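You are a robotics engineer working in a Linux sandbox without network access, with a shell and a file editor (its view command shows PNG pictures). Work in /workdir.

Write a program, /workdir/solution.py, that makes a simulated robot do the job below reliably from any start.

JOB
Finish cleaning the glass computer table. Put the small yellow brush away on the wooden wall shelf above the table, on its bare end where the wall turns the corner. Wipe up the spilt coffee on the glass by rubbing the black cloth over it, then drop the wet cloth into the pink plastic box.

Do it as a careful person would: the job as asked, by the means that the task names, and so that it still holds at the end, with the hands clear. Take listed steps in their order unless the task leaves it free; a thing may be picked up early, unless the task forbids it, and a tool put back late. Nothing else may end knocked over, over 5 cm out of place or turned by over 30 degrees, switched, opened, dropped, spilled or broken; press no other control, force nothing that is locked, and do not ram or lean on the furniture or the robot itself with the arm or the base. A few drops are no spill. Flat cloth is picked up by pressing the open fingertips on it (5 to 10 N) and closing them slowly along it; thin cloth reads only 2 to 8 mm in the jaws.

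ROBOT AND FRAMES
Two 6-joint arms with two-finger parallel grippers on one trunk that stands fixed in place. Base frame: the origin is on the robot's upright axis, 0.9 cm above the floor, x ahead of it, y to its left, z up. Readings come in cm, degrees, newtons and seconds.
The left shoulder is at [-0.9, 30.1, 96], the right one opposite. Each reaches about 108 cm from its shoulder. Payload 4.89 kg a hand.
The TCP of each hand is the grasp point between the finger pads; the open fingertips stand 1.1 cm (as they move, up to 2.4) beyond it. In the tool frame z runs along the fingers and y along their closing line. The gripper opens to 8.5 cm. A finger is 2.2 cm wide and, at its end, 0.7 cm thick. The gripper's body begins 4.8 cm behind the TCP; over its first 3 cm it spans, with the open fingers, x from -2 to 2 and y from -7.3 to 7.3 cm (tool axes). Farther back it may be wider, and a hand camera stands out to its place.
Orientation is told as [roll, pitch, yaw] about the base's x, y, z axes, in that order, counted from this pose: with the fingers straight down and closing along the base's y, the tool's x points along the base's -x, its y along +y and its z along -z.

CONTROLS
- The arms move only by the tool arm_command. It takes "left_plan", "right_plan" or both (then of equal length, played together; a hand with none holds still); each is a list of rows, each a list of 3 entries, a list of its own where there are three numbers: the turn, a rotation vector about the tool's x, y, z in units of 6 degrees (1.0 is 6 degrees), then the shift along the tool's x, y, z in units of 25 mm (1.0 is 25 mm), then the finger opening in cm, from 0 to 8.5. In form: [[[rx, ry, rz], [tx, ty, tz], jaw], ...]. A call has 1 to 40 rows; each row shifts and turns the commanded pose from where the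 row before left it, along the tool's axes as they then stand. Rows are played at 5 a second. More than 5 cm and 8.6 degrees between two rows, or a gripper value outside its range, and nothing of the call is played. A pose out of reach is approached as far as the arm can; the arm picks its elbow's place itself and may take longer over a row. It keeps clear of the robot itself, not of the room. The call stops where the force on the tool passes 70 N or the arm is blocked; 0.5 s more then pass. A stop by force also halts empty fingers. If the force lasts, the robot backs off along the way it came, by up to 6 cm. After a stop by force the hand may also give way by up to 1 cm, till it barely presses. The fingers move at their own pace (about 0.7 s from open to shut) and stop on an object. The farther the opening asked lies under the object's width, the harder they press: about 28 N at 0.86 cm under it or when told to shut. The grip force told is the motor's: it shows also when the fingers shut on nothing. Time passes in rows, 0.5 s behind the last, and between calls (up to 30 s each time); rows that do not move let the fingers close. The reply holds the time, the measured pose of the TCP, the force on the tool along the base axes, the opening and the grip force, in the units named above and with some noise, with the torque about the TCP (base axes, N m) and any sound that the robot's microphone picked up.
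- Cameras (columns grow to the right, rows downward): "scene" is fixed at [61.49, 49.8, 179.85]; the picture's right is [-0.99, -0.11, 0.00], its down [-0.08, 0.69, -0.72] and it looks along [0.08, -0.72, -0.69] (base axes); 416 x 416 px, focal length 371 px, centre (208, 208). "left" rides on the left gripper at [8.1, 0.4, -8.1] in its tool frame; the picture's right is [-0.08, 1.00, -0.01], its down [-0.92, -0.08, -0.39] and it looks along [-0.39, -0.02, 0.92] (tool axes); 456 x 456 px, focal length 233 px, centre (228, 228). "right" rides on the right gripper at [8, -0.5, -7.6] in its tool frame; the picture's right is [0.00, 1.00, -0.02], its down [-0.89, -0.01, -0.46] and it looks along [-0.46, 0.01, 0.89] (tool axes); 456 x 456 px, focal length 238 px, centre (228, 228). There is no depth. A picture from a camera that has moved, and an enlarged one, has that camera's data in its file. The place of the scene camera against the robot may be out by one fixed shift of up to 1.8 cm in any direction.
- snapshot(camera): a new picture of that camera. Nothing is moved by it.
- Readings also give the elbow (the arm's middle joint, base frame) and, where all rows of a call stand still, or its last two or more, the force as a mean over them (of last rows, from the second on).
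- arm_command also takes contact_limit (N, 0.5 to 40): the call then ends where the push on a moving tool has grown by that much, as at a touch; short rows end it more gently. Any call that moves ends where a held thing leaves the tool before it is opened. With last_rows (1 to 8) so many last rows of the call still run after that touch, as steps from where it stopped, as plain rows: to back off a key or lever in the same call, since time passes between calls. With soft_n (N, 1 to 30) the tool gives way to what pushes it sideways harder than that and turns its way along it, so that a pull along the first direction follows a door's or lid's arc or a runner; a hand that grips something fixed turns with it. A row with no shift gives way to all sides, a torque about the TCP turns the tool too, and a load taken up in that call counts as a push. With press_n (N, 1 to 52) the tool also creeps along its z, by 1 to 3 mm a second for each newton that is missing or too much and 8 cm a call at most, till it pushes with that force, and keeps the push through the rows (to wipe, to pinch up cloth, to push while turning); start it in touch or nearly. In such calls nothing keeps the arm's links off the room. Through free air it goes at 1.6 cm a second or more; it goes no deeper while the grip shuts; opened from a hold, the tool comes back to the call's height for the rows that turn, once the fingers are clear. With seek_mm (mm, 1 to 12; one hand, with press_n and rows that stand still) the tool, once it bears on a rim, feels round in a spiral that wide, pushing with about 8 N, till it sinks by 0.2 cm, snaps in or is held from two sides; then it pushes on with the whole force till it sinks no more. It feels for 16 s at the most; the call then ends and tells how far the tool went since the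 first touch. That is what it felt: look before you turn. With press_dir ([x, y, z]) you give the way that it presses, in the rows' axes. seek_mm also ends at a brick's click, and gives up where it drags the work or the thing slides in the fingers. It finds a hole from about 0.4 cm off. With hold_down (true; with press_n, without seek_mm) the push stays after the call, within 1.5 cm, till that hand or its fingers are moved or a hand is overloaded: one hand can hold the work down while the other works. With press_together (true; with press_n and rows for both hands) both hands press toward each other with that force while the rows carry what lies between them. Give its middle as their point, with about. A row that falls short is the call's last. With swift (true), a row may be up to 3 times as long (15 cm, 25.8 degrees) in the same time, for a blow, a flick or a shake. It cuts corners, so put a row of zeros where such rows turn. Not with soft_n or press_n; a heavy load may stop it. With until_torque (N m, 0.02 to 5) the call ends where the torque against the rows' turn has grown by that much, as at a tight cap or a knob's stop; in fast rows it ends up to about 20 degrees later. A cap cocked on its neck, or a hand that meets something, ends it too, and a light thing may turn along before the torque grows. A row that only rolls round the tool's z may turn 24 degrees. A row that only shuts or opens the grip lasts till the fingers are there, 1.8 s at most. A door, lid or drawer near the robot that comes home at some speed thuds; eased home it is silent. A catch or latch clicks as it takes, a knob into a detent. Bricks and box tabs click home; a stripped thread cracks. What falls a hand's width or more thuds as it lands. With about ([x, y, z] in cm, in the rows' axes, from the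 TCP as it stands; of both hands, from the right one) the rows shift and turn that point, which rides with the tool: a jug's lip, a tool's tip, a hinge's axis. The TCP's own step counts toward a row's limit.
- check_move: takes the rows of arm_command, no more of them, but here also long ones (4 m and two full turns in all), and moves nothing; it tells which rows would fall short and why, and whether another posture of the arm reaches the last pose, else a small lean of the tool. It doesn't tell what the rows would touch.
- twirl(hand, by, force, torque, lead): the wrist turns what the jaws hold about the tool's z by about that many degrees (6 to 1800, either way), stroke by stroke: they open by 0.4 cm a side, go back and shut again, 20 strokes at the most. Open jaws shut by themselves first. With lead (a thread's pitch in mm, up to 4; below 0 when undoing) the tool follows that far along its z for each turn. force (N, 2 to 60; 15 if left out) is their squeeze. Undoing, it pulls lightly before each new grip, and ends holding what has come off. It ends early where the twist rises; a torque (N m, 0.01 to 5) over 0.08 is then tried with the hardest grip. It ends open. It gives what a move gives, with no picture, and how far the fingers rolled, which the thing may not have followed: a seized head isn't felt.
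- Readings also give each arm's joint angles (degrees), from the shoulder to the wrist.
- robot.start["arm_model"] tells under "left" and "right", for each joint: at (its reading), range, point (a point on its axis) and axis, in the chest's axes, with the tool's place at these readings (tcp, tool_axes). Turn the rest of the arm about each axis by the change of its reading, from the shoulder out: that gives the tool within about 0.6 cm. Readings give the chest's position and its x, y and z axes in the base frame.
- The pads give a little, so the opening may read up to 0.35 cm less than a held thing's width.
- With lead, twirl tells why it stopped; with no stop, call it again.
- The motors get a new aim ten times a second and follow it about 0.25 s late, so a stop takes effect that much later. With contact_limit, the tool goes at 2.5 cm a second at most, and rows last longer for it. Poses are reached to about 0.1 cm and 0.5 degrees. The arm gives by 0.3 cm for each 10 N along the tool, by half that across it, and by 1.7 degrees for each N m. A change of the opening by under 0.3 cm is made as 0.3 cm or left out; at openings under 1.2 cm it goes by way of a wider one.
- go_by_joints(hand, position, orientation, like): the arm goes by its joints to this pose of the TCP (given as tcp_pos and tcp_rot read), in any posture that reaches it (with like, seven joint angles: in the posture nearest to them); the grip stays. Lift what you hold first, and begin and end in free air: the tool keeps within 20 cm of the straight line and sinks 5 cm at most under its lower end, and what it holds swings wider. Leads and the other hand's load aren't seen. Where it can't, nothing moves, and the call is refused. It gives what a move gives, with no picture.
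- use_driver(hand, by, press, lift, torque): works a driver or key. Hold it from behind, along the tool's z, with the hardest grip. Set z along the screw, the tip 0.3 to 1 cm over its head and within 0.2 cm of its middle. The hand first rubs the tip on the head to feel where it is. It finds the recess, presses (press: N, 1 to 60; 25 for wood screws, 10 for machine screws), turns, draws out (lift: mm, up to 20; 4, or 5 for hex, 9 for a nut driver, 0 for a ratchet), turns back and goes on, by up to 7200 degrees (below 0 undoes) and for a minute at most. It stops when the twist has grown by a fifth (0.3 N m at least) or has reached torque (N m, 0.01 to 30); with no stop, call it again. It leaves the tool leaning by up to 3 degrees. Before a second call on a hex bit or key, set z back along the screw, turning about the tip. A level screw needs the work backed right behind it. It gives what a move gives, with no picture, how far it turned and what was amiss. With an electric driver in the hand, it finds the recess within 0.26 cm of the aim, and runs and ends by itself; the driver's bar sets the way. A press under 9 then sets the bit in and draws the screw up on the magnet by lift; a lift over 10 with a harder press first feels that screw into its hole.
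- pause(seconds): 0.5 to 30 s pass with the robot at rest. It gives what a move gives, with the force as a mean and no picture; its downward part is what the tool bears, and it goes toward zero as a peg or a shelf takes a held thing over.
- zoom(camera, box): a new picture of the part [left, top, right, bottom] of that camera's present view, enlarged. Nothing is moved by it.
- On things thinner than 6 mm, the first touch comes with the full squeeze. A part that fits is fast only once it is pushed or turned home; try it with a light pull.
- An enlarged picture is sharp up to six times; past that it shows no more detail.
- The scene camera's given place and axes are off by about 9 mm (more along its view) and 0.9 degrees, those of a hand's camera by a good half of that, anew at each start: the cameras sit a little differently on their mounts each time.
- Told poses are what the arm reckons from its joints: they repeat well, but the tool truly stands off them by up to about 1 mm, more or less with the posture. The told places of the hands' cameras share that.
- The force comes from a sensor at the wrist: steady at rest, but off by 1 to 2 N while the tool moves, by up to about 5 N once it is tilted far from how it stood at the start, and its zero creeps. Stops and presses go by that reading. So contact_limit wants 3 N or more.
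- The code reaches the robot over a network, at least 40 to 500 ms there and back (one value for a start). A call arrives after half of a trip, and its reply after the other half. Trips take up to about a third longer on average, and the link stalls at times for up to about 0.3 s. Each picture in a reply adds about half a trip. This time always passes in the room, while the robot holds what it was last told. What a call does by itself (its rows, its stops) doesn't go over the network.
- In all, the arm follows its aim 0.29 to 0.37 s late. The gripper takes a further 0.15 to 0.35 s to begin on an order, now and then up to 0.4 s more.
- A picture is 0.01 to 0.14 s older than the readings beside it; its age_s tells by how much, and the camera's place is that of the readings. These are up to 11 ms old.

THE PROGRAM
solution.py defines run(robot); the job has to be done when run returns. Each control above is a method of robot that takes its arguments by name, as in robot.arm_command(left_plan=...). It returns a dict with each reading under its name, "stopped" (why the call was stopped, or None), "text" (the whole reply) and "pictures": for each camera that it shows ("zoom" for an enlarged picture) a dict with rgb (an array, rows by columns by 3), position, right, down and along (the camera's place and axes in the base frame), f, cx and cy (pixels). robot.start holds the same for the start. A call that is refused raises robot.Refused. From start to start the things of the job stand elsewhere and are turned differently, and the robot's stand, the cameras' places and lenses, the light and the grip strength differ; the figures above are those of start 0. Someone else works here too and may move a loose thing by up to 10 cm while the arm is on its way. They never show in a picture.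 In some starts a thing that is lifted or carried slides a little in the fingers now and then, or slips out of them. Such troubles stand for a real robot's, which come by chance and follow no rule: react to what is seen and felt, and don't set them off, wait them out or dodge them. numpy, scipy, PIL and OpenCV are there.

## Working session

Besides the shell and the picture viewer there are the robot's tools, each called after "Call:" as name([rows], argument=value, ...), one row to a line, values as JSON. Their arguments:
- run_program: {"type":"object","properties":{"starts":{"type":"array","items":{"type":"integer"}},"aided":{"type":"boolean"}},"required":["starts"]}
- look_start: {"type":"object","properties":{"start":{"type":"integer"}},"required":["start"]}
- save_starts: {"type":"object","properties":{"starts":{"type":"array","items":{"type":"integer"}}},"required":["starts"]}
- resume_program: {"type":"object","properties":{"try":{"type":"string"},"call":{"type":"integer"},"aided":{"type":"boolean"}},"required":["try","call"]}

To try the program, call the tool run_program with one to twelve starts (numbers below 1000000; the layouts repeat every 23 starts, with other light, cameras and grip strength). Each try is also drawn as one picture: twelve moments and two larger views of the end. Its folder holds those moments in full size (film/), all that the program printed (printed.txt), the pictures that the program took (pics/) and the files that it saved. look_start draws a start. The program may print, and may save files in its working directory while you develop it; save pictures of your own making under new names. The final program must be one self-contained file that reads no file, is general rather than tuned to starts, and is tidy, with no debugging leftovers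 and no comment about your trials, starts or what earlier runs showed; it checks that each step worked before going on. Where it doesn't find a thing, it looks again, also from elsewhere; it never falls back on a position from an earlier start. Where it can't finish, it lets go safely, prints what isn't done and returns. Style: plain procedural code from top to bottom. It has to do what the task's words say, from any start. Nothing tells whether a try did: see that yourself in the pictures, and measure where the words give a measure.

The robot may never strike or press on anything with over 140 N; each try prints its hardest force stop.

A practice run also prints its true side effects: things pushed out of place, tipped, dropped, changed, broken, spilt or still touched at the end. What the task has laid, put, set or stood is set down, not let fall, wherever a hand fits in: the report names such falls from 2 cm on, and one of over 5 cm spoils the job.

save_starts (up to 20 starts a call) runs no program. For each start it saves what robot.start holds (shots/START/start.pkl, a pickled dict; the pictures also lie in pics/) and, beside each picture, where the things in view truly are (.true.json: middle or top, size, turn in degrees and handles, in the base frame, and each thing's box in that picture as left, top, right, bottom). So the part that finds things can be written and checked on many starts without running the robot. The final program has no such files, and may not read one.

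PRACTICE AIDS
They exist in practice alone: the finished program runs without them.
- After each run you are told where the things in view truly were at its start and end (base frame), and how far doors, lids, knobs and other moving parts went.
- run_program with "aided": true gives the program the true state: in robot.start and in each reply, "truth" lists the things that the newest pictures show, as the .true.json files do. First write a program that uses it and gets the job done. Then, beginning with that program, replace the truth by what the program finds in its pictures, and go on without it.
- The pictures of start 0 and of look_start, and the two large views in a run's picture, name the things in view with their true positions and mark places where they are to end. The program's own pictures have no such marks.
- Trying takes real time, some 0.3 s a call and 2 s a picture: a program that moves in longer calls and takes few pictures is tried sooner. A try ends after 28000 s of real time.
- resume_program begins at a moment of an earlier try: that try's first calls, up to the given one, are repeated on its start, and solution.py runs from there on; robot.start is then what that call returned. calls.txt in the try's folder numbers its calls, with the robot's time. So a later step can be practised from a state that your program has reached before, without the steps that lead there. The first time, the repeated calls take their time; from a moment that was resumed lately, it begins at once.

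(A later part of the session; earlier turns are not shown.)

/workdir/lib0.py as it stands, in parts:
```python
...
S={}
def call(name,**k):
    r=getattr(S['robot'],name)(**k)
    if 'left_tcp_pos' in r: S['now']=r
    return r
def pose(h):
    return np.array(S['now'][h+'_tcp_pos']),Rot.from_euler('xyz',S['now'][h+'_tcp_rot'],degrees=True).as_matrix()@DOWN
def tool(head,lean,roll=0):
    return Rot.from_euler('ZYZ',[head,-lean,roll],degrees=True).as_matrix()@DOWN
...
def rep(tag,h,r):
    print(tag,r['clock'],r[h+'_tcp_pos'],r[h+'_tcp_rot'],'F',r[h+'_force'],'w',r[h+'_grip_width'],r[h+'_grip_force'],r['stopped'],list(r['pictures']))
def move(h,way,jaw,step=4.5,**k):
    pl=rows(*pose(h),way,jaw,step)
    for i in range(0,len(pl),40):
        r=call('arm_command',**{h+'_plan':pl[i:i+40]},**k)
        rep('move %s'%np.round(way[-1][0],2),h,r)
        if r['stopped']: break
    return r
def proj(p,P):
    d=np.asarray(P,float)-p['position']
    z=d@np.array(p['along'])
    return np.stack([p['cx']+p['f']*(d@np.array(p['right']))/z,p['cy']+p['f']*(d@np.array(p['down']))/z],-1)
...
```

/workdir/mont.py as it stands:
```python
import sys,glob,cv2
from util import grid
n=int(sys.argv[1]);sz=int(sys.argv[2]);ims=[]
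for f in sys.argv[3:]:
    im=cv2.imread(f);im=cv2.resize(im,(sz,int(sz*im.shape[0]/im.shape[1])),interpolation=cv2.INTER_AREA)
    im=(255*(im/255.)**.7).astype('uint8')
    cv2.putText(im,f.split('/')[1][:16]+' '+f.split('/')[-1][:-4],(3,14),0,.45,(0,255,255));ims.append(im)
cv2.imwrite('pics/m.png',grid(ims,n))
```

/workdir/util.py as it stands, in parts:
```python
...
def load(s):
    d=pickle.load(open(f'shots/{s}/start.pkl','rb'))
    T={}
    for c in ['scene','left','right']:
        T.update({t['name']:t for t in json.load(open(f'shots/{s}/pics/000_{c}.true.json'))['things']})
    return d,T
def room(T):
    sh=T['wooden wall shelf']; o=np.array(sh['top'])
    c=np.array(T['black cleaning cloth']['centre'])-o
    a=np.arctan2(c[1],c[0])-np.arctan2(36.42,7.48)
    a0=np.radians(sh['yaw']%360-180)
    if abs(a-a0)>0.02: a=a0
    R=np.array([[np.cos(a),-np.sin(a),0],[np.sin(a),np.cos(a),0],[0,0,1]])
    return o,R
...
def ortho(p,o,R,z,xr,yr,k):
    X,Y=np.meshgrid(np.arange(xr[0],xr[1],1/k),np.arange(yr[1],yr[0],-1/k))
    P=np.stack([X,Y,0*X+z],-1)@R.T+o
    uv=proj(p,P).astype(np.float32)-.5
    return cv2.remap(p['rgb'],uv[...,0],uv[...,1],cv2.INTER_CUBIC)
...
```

View /workdir/pics/m.png

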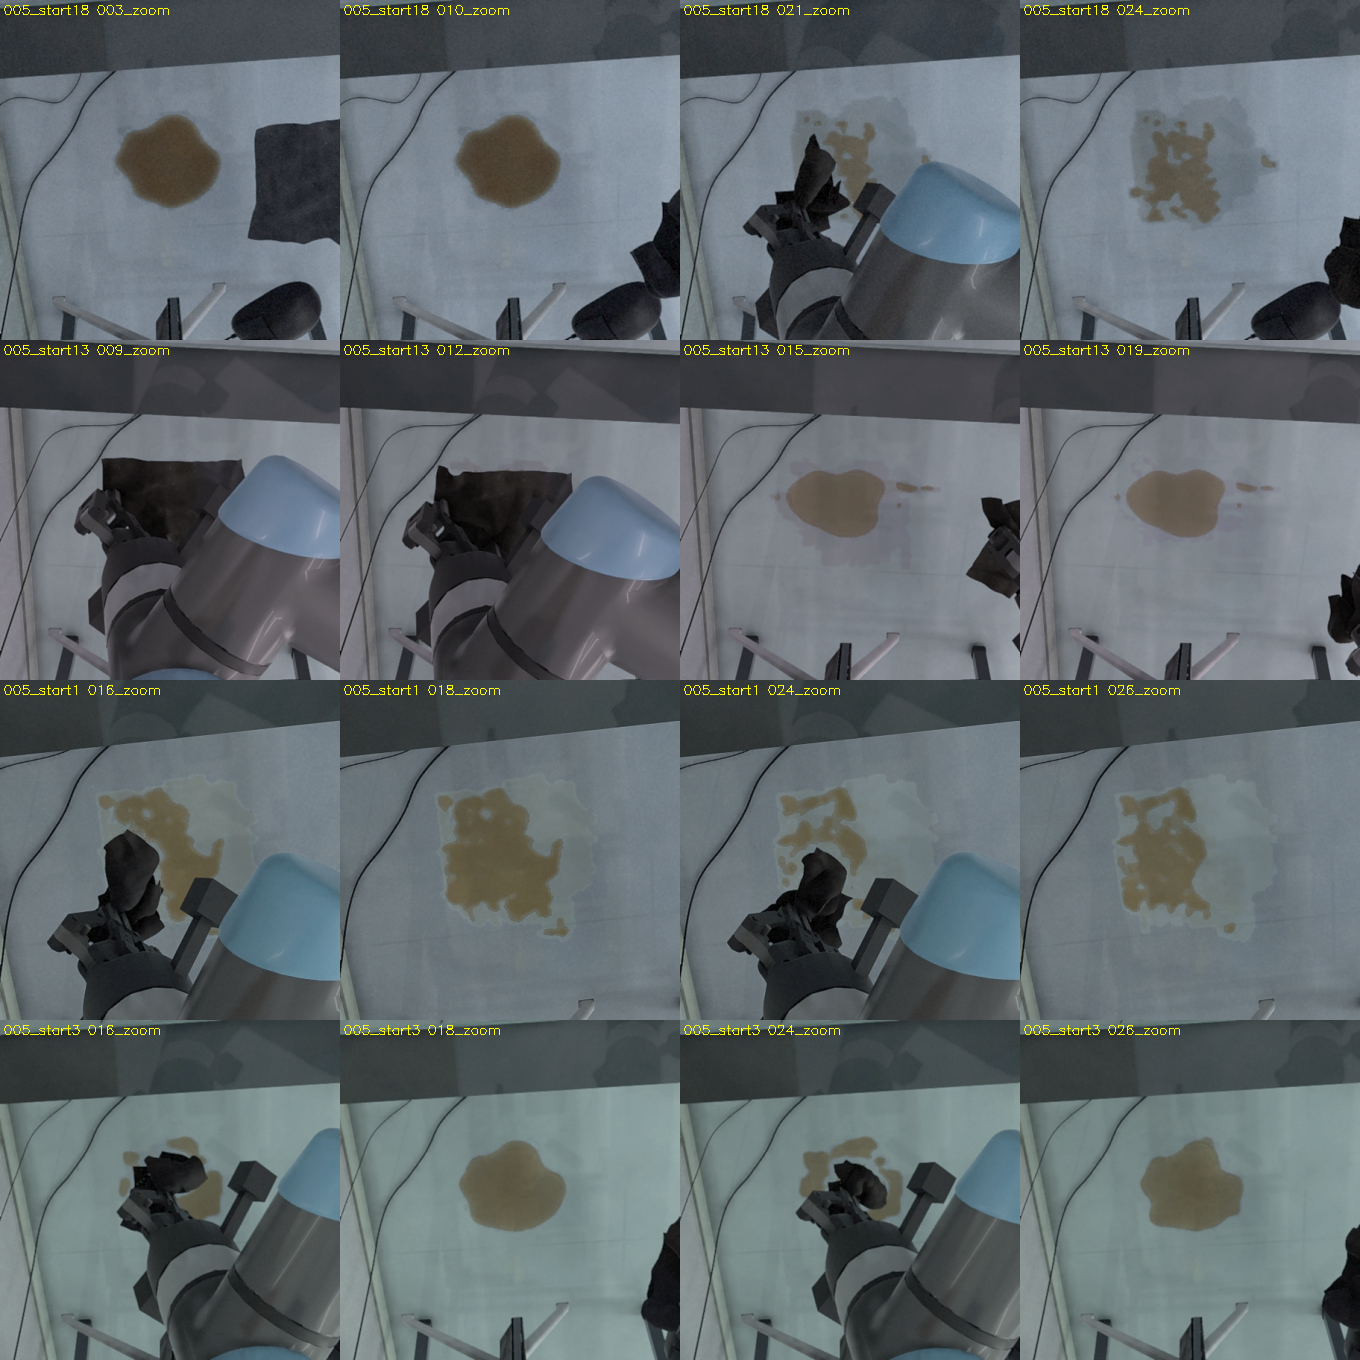

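```bash
cd /workdir; cat > amt.py <<'E'
import sys,glob,re
from util import *
def pic(f):
    p=json.load(open(f[:-4]+'.json'));p={k:np.array(v) if isinstance(v,list) else v for k,v in p.items()};p['rgb']=cv2.imread(f)[:,:,::-1].copy();return p
if __name__=='__main__':
  for run in sys.argv[1:]:
    s=int(re.search(r'start(\d+)',run)[1])%23;d,T=load(s);o,R=room(T);out=[]
    for f in sorted(glob.glob(run+'/pics/*zoom.png')):
        im=cv2.GaussianBlur(ortho(pic(f),o,R,-41.1,(-5,14),(10,31),5).astype(np.float32),(0,0),1)+1
        bg=np.percentile(im.reshape(-1,3),85,axis=0)
        L=np.log(im/bg);w=L[...,0]-L[...,2];m=(w>.15)&(L[...,0]>-.7)
        if (L[...,0]<-.9).mean()<.03: out.append('%s: A%.0f w%.2f S%.0f'%(f[-12:-9],m.sum()/25,np.median(w[m]) if m.any() else 0,w[m].sum()/25))
    print(run,' | '.join(out))
E
python3 amt.py runs/004_start0 runs/005_start*
```

```text
runs/004_start0 022: A93 w0.52 S46 | 030: A79 w0.46 S32 | 038: A64 w0.38 S22 | 046: A54 w0.34 S18
runs/005_start1 010: A81 w1.11 S78 | 018: A91 w0.67 S53 | 026: A67 w0.53 S32
runs/005_start13 015: A61 w0.44 S25 | 019: A59 w0.44 S24
runs/005_start18 010: A23 w0.50 S11 | 024: A61 w0.45 S25
runs/005_start3 010: A75 w0.79 S53 | 018: A81 w0.53 S41 | 026: A78 w0.51 S38
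```

```bash
cd /workdir; sed -i "s/        rep('move %s'.*/        if r['stopped'] and 'contact_limit' not in k: rep('move',h,r)/" lib0.py; cat > e4.py <<'E'
def zr(P,r=50,cam='right'):
    if cam not in S: S[cam]=call('snapshot',camera=cam)['pictures'][cam]
    u,v=proj(S[cam],P)
    return call('zoom',camera=cam,box=[int(u-r),int(v-r),int(u+r),int(v+r)])
def run(robot):
    S['robot']=robot;S['now']=robot.start;h='left';Z=[0,0,0]
    T={t['name']:t for t in robot.start['truth']}
    c=np.array(T['black cleaning cloth']['centre'])
    sh=T['wooden wall shelf'];yaw=sh['yaw']%360-180
    o=np.array(sh['top']);M=Rot.from_euler('z',yaw,degrees=True).as_matrix()
    mode={7:'bunch',2:'flat',5:'fast',3:'small'}[round(yaw)];print(mode)
    pud=o+M@[4.5,20.5,-41.1]
    move('right',[(pud+M@[-30,0,48],tool(yaw,0))],8.5)
    zr(pud)
    R=tool(-40,15);jaw=3 if mode=='small' else 6
    move(h,[(c+UP*25,R),(c+UP*3.3,R)],jaw)
    move(h,[(c-UP*1,R)],jaw,step=.3,contact_limit=4)
    if mode!='flat':
        call('arm_command',left_plan=[[Z,Z,jaw]]*2+[[Z,Z,j] for j in np.linspace(jaw-1,0,6)]+[[Z,Z,0]]*1,press_n=7);rep('close',h,S['now']);jaw=0
    z=pose(h)[0][2]-pud[2]
    lift=0 if mode in('flat','small') else 10
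    if lift: move(h,[(c+UP*14,R)],0)
    for k in range(4):
        if lift: move(h,[(pud+UP*12,R),(pud+UP*(z+.1),R)],0)
        else: move(h,[(pud+UP*z,R)],jaw,step=1.2,press_n=7)
        n=100;v=3 if mode=='fast' else 1
        a=0;way=[]
        for i in range(n):
            r=1.5+3.3*abs(np.sin(i/n*2*np.pi));a+=v/r
            way.append((pud+M@[r*np.cos(a),r*np.sin(a),z],R))
        move(h,way,jaw,step=4,press_n=7)
        if lift: move(h,[(pose(h)[0]+UP*9+M@[0,1,0],R),(c+UP*15+M@[0,3,0],R)],0)
        else: move(h,[(c+UP*z+M@[0,3,0],R)],jaw,step=1.2,press_n=7)
        zr(pud);rep('look',h,S['now'])
E
cat lib0.py e4.py > solution.py
```

```text
(no output)
```

Call:
run_program(starts=[18,13,1,3], aided=true)

```text
start 18: the program ran to its end; ended at 127 s after 31 calls; force stops 0; side effects: black cloth is still touched; picture: runs/006_start18/film.png
truly, at the start (base frame, cm): small yellow brush middle [76.5, 19.4, 76.2], turned -19.0 degrees; wooden wall shelf top [75.4, -28.6, 116.7], turned -173.0 degrees; black cleaning cloth middle [78.6, 8.4, 75.6], its own corners [[84.4, 16.6, 75.6], [70.1, 13.7, 75.6], [72.4, 0.6, 75.8], [85.7, 1.5, 75.6]], 100% lying open; pink plastic box middle [96.7, 29.6, 81.2], turned -83.0 degrees
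truly, at the end (base frame, cm): small yellow brush middle [76.5, 19.4, 76.2], turned -19.0 degrees; wooden wall shelf top [75.4, -28.6, 116.7], turned -173.0 degrees; black cleaning cloth middle [78.5, 11.2, 86.0], its own corners [[78.9, 12.1, 81.7], [75.0, 10.6, 82.5], [77.4, 11.3, 84.2], [81.6, 13.0, 83.8]], 21% lying open; pink plastic box middle [96.7, 29.6, 81.2], turned -83.0 degrees; black computer mouse middle [95.8, 5.7, 77.3], turned -142.0 degrees; right mouse button middle [96.5, 3.1, 77.7], turned to -0.0 degrees (shut 0.0, open 2.0); keyboard usb plug middle [107.0, 5.7, 76.0], turned -128.0 degrees; number pad enter key middle [110.7, 11.8, 76.9], slid to -0.0 (shut 0.0, open 0.2); number pad plus key middle [111.2, 8.0, 76.9], slid to -0.0 (shut 0.0, open 0.2); number pad point key middle [112.4, 13.0, 76.9], slid to -0.0 (shut 0.0, open 0.2); right shift key middle [120.4, 12.1, 76.9], slid to -0.0 (shut 0.0, open 0.2)
truly, parts that move: right mouse button turns from 0 (shut) to 2 (open) degrees: -0 at the start, -0 to -0 on the way, -0 at the end; number pad enter key slides from 0 (shut) to 2 (open) mm: -0 at the start, -0 to -0 on the way, -0 at the end; number pad plus key slides from 0 (shut) to 2 (open) mm: -0 at the start, -0 to -0 on the way, -0 at the end; number pad point key slides from 0 (shut) to 2 (open) mm: -0 at the start, -0 to -0 on the way, -0 at the end; right shift key slides from 0 (shut) to 2 (open) mm: -0 at the start, -0 to -0 on the way, -0 at the end
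bunch
close 16.7 [78.69, 8.38, 78.29] [0.3, -15.3, -40.1] F [0.6, -0.6, 7.4] w 0.23 3.9 None []
look 44.7 [78.18, 11.45, 90.46] [0.0, -15.1, -40.0] F [0.1, -0.7, 0.6] w 0.23 3.3 None []
look 72.0 [78.21, 11.38, 90.45] [-0.2, -15.0, -40.0] F [-0.4, -0.4, -0.9] w 0.23 3.6 None []
look 99.2 [78.15, 11.45, 90.47] [-0.1, -15.1, -40.0] F [-0.5, -0.4, -0.3] w 0.23 3.6 None []
look 126.4 [78.2, 11.39, 90.46] [0.0, -15.3, -40.0] F [-0.2, -0.6, -0.4] w 0.23 3.0 None []

start 13: the program ran to its end; ended at 134 s after 29 calls; force stops 0; side effects: black cloth is still touched; picture: runs/006_start13/film.png
truly, at the start (base frame, cm): small yellow brush middle [69.3, 16.1, 75.4], turned -174.0 degrees; wooden wall shelf top [72.6, -31.9, 115.9], turned -178.0 degrees; black cleaning cloth middle [78.5, 4.8, 74.8], its own corners [[84.8, 12.5, 75.0], [70.4, 10.6, 74.9], [71.7, -2.6, 75.0], [85.1, -2.6, 74.8]], 100% lying open; pink plastic box middle [98.1, 24.5, 79.9], turned -88.0 degrees
truly, at the end (base frame, cm): small yellow brush middle [69.3, 16.1, 75.4], turned -174.0 degrees; wooden wall shelf top [72.6, -31.9, 115.9], turned -178.0 degrees; black cleaning cloth middle [78.2, 2.6, 75.2], its own corners [[83.2, -4.1, 74.8], [81.6, 10.5, 74.8], [72.5, 2.1, 74.8], [77.7, -3.3, 75.0]], 56% lying open; pink plastic box middle [98.1, 24.5, 79.9], turned -88.0 degrees; right mouse button middle [98.7, 9.8, 76.9], turned to -0.0 degrees (shut 0.0, open 2.0); left mouse button middle [100.4, 8.3, 76.9], turned to -0.0 degrees (shut 0.0, open 2.0); black computer mouse middle [101.1, 11.0, 76.5], turned 141.0 degrees; keyboard usb plug middle [107.3, 9.7, 75.2], turned -178.0 degrees; number pad enter key middle [110.7, 5.8, 76.1], slid to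 -0.0 (shut 0.0, open 0.2); number pad plus key middle [110.9, 2.0, 76.1], slid to -0.0 (shut 0.0, open 0.2); number pad minus key middle [111.1, -0.9, 76.1], slid to -0.0 (shut 0.0, open 0.2); number pad point key middle [112.6, 6.8, 76.1], slid to -0.0 (shut 0.0, open 0.2); number pad three key middle [112.7, 4.9, 76.1], slid to -0.0 (shut 0.0, open 0.2); number pad six key middle [112.8, 3.0, 76.1], slid to -0.0 (shut 0.0, open 0.2); number pad nine key middle [112.9, 1.1, 76.1], slid to -0.0 (shut 0.0, open 0.2); number pad times key middle [113.0, -0.8, 76.1], slid to -0.0 (shut 0.0, open 0.2)
truly, parts that move: right mouse button turns from 0 (shut) to 2 (open) degrees: -0 at the start, -0 to -0 on the way, -0 at the end; left mouse button turns from 0 (shut) to 2 (open) degrees: -0 at the start, -0 to -0 on the way, -0 at the end; number pad enter key slides from 0 (shut) to 2 (open) mm: -0 at the start, -0 to -0 on the way, -0 at the end; number pad plus key slides from 0 (shut) to 2 (open) mm: -0 at the start, -0 to -0 on the way, -0 at the end; number pad minus key slides from 0 (shut) to 2 (open) mm: -0 at the start, -0 to -0 on the way, -0 at the end; number pad point key slides from 0 (shut) to 2 (open) mm: -0 at the start, -0 to -0 on the way, -0 at the end; number pad three key slides from 0 (shut) to 2 (open) mm: -0 at the start, -0 to -0 on the way, -0 at the end; number pad six key slides from 0 (shut) to 2 (open) mm: -0 at the start, -0 to -0 on the way, -0 at the end
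flat
look 39.4 [78.79, 7.56, 76.82] [-0.6, -15.5, -39.8] F [-0.2, -4.4, 12.6] w 6.08 4.6 None []
look 70.7 [78.8, 7.52, 76.81] [-0.4, -15.5, -39.9] F [-1.3, -3.4, 13.6] w 6.08 3.7 None []
look 101.9 [78.82, 7.56, 76.82] [-0.5, -15.5, -40.0] F [-0.4, -4.5, 13.3] w 6.08 3.9 None []
look 133.1 [78.71, 7.54, 76.84] [-0.1, -15.4, -39.4] F [0.2, -4.4, 13.1] w 6.08 3.7 None []

start 1: the program ran to its end; ended at 133 s after 31 calls; force stops 0; side effects: black cloth is still touched; picture: runs/006_start1/film.png
truly, at the start (base frame, cm): small yellow brush middle [64.6, 18.5, 75.4], turned -60.0 degrees; wooden wall shelf top [75.6, -32.8, 115.9], turned -175.0 degrees; black cleaning cloth middle [79.8, 4.1, 74.9], its own corners [[85.8, 12.1, 75.0], [71.5, 9.6, 74.9], [73.4, -3.6, 75.1], [86.7, -3.0, 74.9]], 100% lying open; pink plastic box middle [98.6, 24.7, 79.9], turned -85.0 degrees
truly, at the end (base frame, cm): small yellow brush middle [64.6, 18.5, 75.4], turned -60.0 degrees; wooden wall shelf top [75.6, -32.8, 115.9], turned -175.0 degrees; black cleaning cloth middle [79.8, 6.6, 84.9], its own corners [[79.8, 6.3, 80.9], [76.6, 6.2, 81.0], [79.2, 5.9, 80.8], [81.3, 7.7, 82.4]], 16% lying open; pink plastic box middle [98.6, 24.7, 79.9], turned -85.0 degrees; right mouse button middle [99.4, 3.0, 76.9], turned to -0.0 degrees (shut 0.0, open 2.0); black computer mouse middle [100.0, 5.6, 76.5], turned -168.0 degrees; left mouse button middle [101.6, 3.4, 76.9], turned to -0.0 degrees (shut 0.0, open 2.0); keyboard usb plug middle [109.3, 0.9, 75.2], turned -167.0 degrees; number pad enter key middle [112.0, 6.5, 76.2], slid to -0.0 (shut 0.0, open 0.2); number pad plus key middle [112.3, 2.8, 76.2], slid to -0.0 (shut 0.0,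 open 0.2); number pad zero key middle [116.6, 8.0, 76.2], slid to -0.0 (shut 0.0, open 0.2); backslash key middle [120.9, 2.6, 76.2], slid to -0.0 (shut 0.0, open 0.2); enter key middle [121.4, 4.6, 76.2], slid to -0.0 (shut 0.0, open 0.2); right shift key middle [121.7, 6.5, 76.2], slid to -0.0 (shut 0.0, open 0.2); backspace key middle [121.5, 0.8, 76.2], slid to -0.0 (shut 0.0, open 0.2)
truly, parts that move: right mouse button turns from 0 (shut) to 2 (open) degrees: -0 at the start, -0 to -0 on the way, -0 at the end; left mouse button turns from 0 (shut) to 2 (open) degrees: -0 at the start, -0 to -0 on the way, -0 at the end; number pad enter key slides from 0 (shut) to 2 (open) mm: -0 at the start, -0 to -0 on the way, -0 at the end; number pad plus key slides from 0 (shut) to 2 (open) mm: -0 at the start, -0 to -0 on the way, -0 at the end; number pad zero key slides from 0 (shut) to 2 (open) mm: -0 at the start, -0 to -0 on the way, -0 at the end; backslash key slides from 0 (shut) to 2 (open) mm: -0 at the start, -0 to -0 on the way, -0 at the end; enter key slides from 0 (shut) to 2 (open) mm: -0 at the start, -0 to -0 on the way, -0 at the end; backspace key slides from 0 (shut) to 2 (open) mm: -0 at the start, -0 to -0 on the way, -0 at the end
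fast
close 22.3 [79.85, 4.15, 77.49] [0.1, -15.2, -40.0] F [0.9, -1.9, 7.7] w 0.2 29.3 None []
look 50.3 [79.49, 6.86, 89.41] [0.2, -15.1, -40.0] F [0.8, -1.3, -0.8] w 0.2 29.5 None []
look 78.3 [79.55, 6.91, 89.26] [0.0, -15.0, -39.9] F [0.5, -1.1, -0.7] w 0.2 30.0 None []
look 105.4 [79.51, 6.9, 89.4] [0.1, -14.9, -39.9] F [0.8, -0.8, 0.0] w 0.2 50.1 None []
look 132.5 [79.52, 6.88, 89.46] [0.1, -14.8, -39.9] F [0.8, -1.5, -0.4] w 0.2 50.7 None []

start 3: the program ran to its end; ended at 153 s after 30 calls; force stops 0; side effects: black cloth is still touched; picture: runs/006_start3/film.png
truly, at the start (base frame, cm): small yellow brush middle [63.7, 17.8, 75.8], turned 15.0 degrees; wooden wall shelf top [72.3, -36.8, 116.2], turned -177.0 degrees; black cleaning cloth middle [77.7, 0.0, 75.2], its own corners [[83.9, 7.9, 75.4], [69.5, 5.7, 75.2], [71.0, -7.4, 75.4], [84.3, -7.3, 75.2]], 100% lying open; pink plastic box middle [97.0, 20.1, 80.3], turned -87.0 degrees
truly, at the end (base frame, cm): small yellow brush middle [63.7, 17.8, 75.8], turned 15.0 degrees; wooden wall shelf top [72.3, -36.8, 116.2], turned -177.0 degrees; black cleaning cloth middle [76.7, 1.5, 75.7], its own corners [[74.4, -2.0, 75.2], [75.1, -2.9, 75.2], [81.0, -2.9, 75.2], [73.6, 4.2, 75.2]], 29% lying open; pink plastic box middle [97.0, 20.1, 80.3], turned -87.0 degrees; black computer mouse middle [94.9, 5.0, 76.9], turned -97.0 degrees; right mouse button middle [97.2, 3.5, 77.3], turned to -0.0 degrees (shut 0.0, open 2.0); left mouse button middle [97.5, 5.8, 77.3], turned to -0.0 degrees (shut 0.0, open 2.0); keyboard usb plug middle [104.9, 3.6, 75.5], turned 166.0 degrees; number pad enter key middle [109.9, 1.5, 76.5], slid to -0.0 (shut 0.0, open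 0.2); number pad plus key middle [110.1, -2.3, 76.5], slid to -0.0 (shut 0.0, open 0.2); number pad zero key middle [114.6, 2.8, 76.5], slid to -0.0 (shut 0.0, open 0.2); right arrow key middle [117.8, 3.0, 76.5], slid to -0.0 (shut 0.0, open 0.2); backslash key middle [118.7, -2.6, 76.5], slid to -0.0 (shut 0.0, open 0.2); enter key middle [119.2, -0.7, 76.5], slid to -0.0 (shut 0.0, open 0.2); right shift key middle [119.6, 1.3, 76.5], slid to -0.0 (shut 0.0, open 0.2); backspace key middle [119.3, -4.5, 76.5], slid to -0.0 (shut 0.0, open 0.2)
truly, parts that move: right mouse button turns from 0 (shut) to 2 (open) degrees: -0 at the start, -0 to -0 on the way, -0 at the end; left mouse button turns from 0 (shut) to 2 (open) degrees: -0 at the start, -0 to -0 on the way, -0 at the end; number pad enter key slides from 0 (shut) to 2 (open) mm: -0 at the start, -0 to -0 on the way, -0 at the end; number pad plus key slides from 0 (shut) to 2 (open) mm: -0 at the start, -0 to -0 on the way, -0 at the end; number pad zero key slides from 0 (shut) to 2 (open) mm: -0 at the start, -0 to -0 on the way, -0 at the end; right arrow key slides from 0 (shut) to 2 (open) mm: -0 at the start, -0 to -0 on the way, -0 at the end; backslash key slides from 0 (shut) to 2 (open) mm: -0 at the start, -0 to -0 on the way, -0 at the end; enter key slides from 0 (shut) to 2 (open) mm: -0 at the start, -0 to -0 on the way, -0 at the end
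small
close 30.6 [77.83, -0.16, 77.83] [0.0, -15.3, -40.1] F [-1.3, 0.9, 7.0] w 0.11 66.5 None []
look 60.7 [77.97, 2.72, 77.8] [0.2, -15.6, -40.3] F [-0.2, -4.1, 14.1] w 0.11 66.4 None []
look 91.3 [77.81, 2.83, 77.8] [0.0, -15.5, -40.3] F [-1.3, -3.9, 14.8] w 0.11 66.8 None []
look 121.9 [77.79, 2.63, 77.82] [-0.1, -15.3, -40.1] F [-0.5, -4.2, 15.0] w 0.11 66.8 None []
look 152.5 [77.86, 2.68, 77.82] [0.0, -15.6, -40.2] F [-0.2, -3.9, 15.0] w 0.11 66.4 None []
```

```bash
cd /workdir; f(){ ls runs/006_start$1/pics/*zoom.png | sed -n "2,5p"; }; python3 mont.py 4 300 $(f 18) $(f 13) $(f 1) $(f 3); python3 amt.py runs/006*
```

```text
runs/006_start1 018: A77 w0.44 S32 | 027: A30 w0.33 S10 | 036: A30 w0.36 S10 | 045: A28 w0.36 S10
runs/006_start13 016: A44 w0.40 S16
runs/006_start18 018: A57 w0.40 S21 | 027: A38 w0.34 S12 | 036: A38 w0.32 S12 | 045: A29 w0.26 S8
runs/006_start3 017: A22 w0.38 S8 | 026: A25 w0.30 S8 | 035: A23 w0.30 S7 | 044: A14 w0.26 S4
```

View /workdir/pics/m.png

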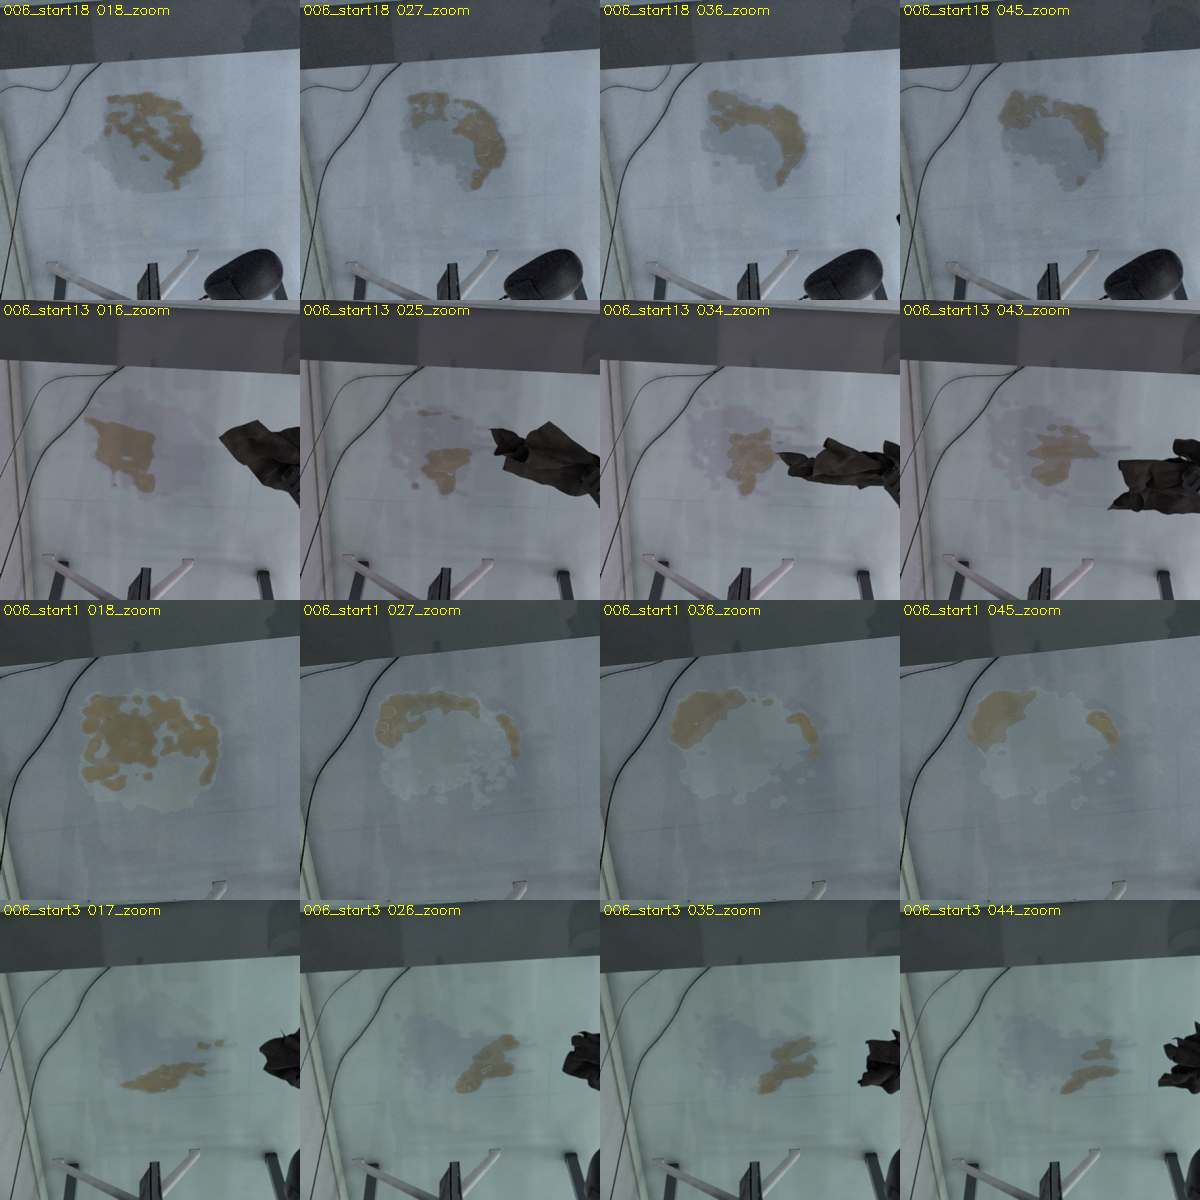

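```bash
cd /workdir; cat > e5.py <<'E'
def zr(P,r=50,cam='right'):
    if cam not in S: S[cam]=call('snapshot',camera=cam)['pictures'][cam]
    u,v=proj(S[cam],P)
    return call('zoom',camera=cam,box=[int(u-r),int(v-r),int(u+r),int(v+r)])['pictures']['zoom']
def resid(pud,M):
    p=zr(pud);X,Y=np.meshgrid(np.arange(-10,10,.25),np.arange(-11,14,.25))
    P=np.stack([X,Y,0*X],-1)@M.T+pud;uv=proj(p,P).astype(np.float32)-.5
    im=cv2.remap(cv2.GaussianBlur(p['rgb'].astype(np.float32),(0,0),1.2),uv[...,0],uv[...,1],1)+1
    L=np.log(im/np.median(im.reshape(-1,3),axis=0));m=(L[...,0]-L[...,2]>.14)&(L[...,0]>-.5)
    return P[m]
def spots(P,n):
    out=[]
    while len(P)>3 and len(out)<n:
        D=np.linalg.norm(P[:,None]-P[None],axis=-1)<2.3;i=D.sum(1).argmax();out.append(P[D[i]].mean(0));P=P[~D[i]]
    return out
def run(robot):
    S['robot']=robot;S['now']=robot.start;h='left';Z=[0,0,0]
    T={t['name']:t for t in robot.start['truth']}
    c=np.array(T['black cleaning cloth']['centre'])
    sh=T['wooden wall shelf'];yaw=sh['yaw']%360-180
    o=np.array(sh['top']);M=Rot.from_euler('z',yaw,degrees=True).as_matrix()
    mode={7:'spots',2:'gather',5:'light',3:'scrub',0:'still',-3:'hard'}[round(yaw)];print(mode)
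    pud=o+M@[4.5,20.5,-41.1]
    move('right',[(pud+M@[-30,0,48],tool(yaw,0))],8.5)
    pud=resid(pud,M).mean(0)
    R=tool(-40,22);jaw=4;off=-2.4*R[:,2]*[1,1,0]
    move(h,[(c+UP*25,R),(c+off+UP*3.4,R)],jaw)
    move(h,[(c+off-UP*1,R)],jaw,step=.3,contact_limit=4)
    call('arm_command',left_plan=[[Z,Z,jaw]]*2+[[Z,Z,j] for j in (3,2,0)],press_n=6);rep('close',h,S['now']);jaw=0
    off=off+UP*(pose(h)[0][2]-pud[2])
    way=[(pud+off,R)]
    a=0
    for i in range(60):
        r=2.5;a+=.8/r;way.append((pud+off+[r*np.cos(a),r*np.sin(a),0],R))
    move(h,way,jaw,step=1.2,press_n=6)
    log=[]
    for k in range(7):
        move(h,[(pose(h)[0]+UP*9+M@[0,1,0],R),(c+UP*15+M@[0,3,0],R)],0)
        P=resid(pud,M);log.append((round(S['now']['clock']),round(len(P)/16,1)))
        if len(P)<4 or S['now']['clock']>115: break
        sp=spots(P,4);mid=P.mean(0)
        move(h,[(sp[0]+off+UP*9,R)],0)
        for s in sp:
            if mode=='gather':
                s=s+2.5*(s-mid)/(np.linalg.norm(s-mid)+.1)
            move(h,[(pose(h)[0]+UP*2,R),(s+off+UP*2,R),(s+off+UP*.05,R)],0)
            ring=lambda s,r,v,n:[(s+off+[r*np.cos(i*v/r),r*np.sin(i*v/r),0],R) for i in range(n)]
            if mode=='spots': move(h,ring(s,1,.4,20),0,press_n=6)
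            if mode=='hard': move(h,ring(s,1,.4,20),0,press_n=18)
            if mode=='light': move(h,ring(s+UP*.5,1,.4,20),0)
            if mode=='scrub': move(h,ring(s,1.8,1.8,20),0,press_n=6)
            if mode=='still': move(h,[pose(h)]*20,0,press_n=6)
            if mode=='gather': move(h,ring(mid,1,.4,8),0,step=.6,press_n=6)
    print(log)
E
cat lib0.py e5.py > solution.py
```

```text
(no output)
```

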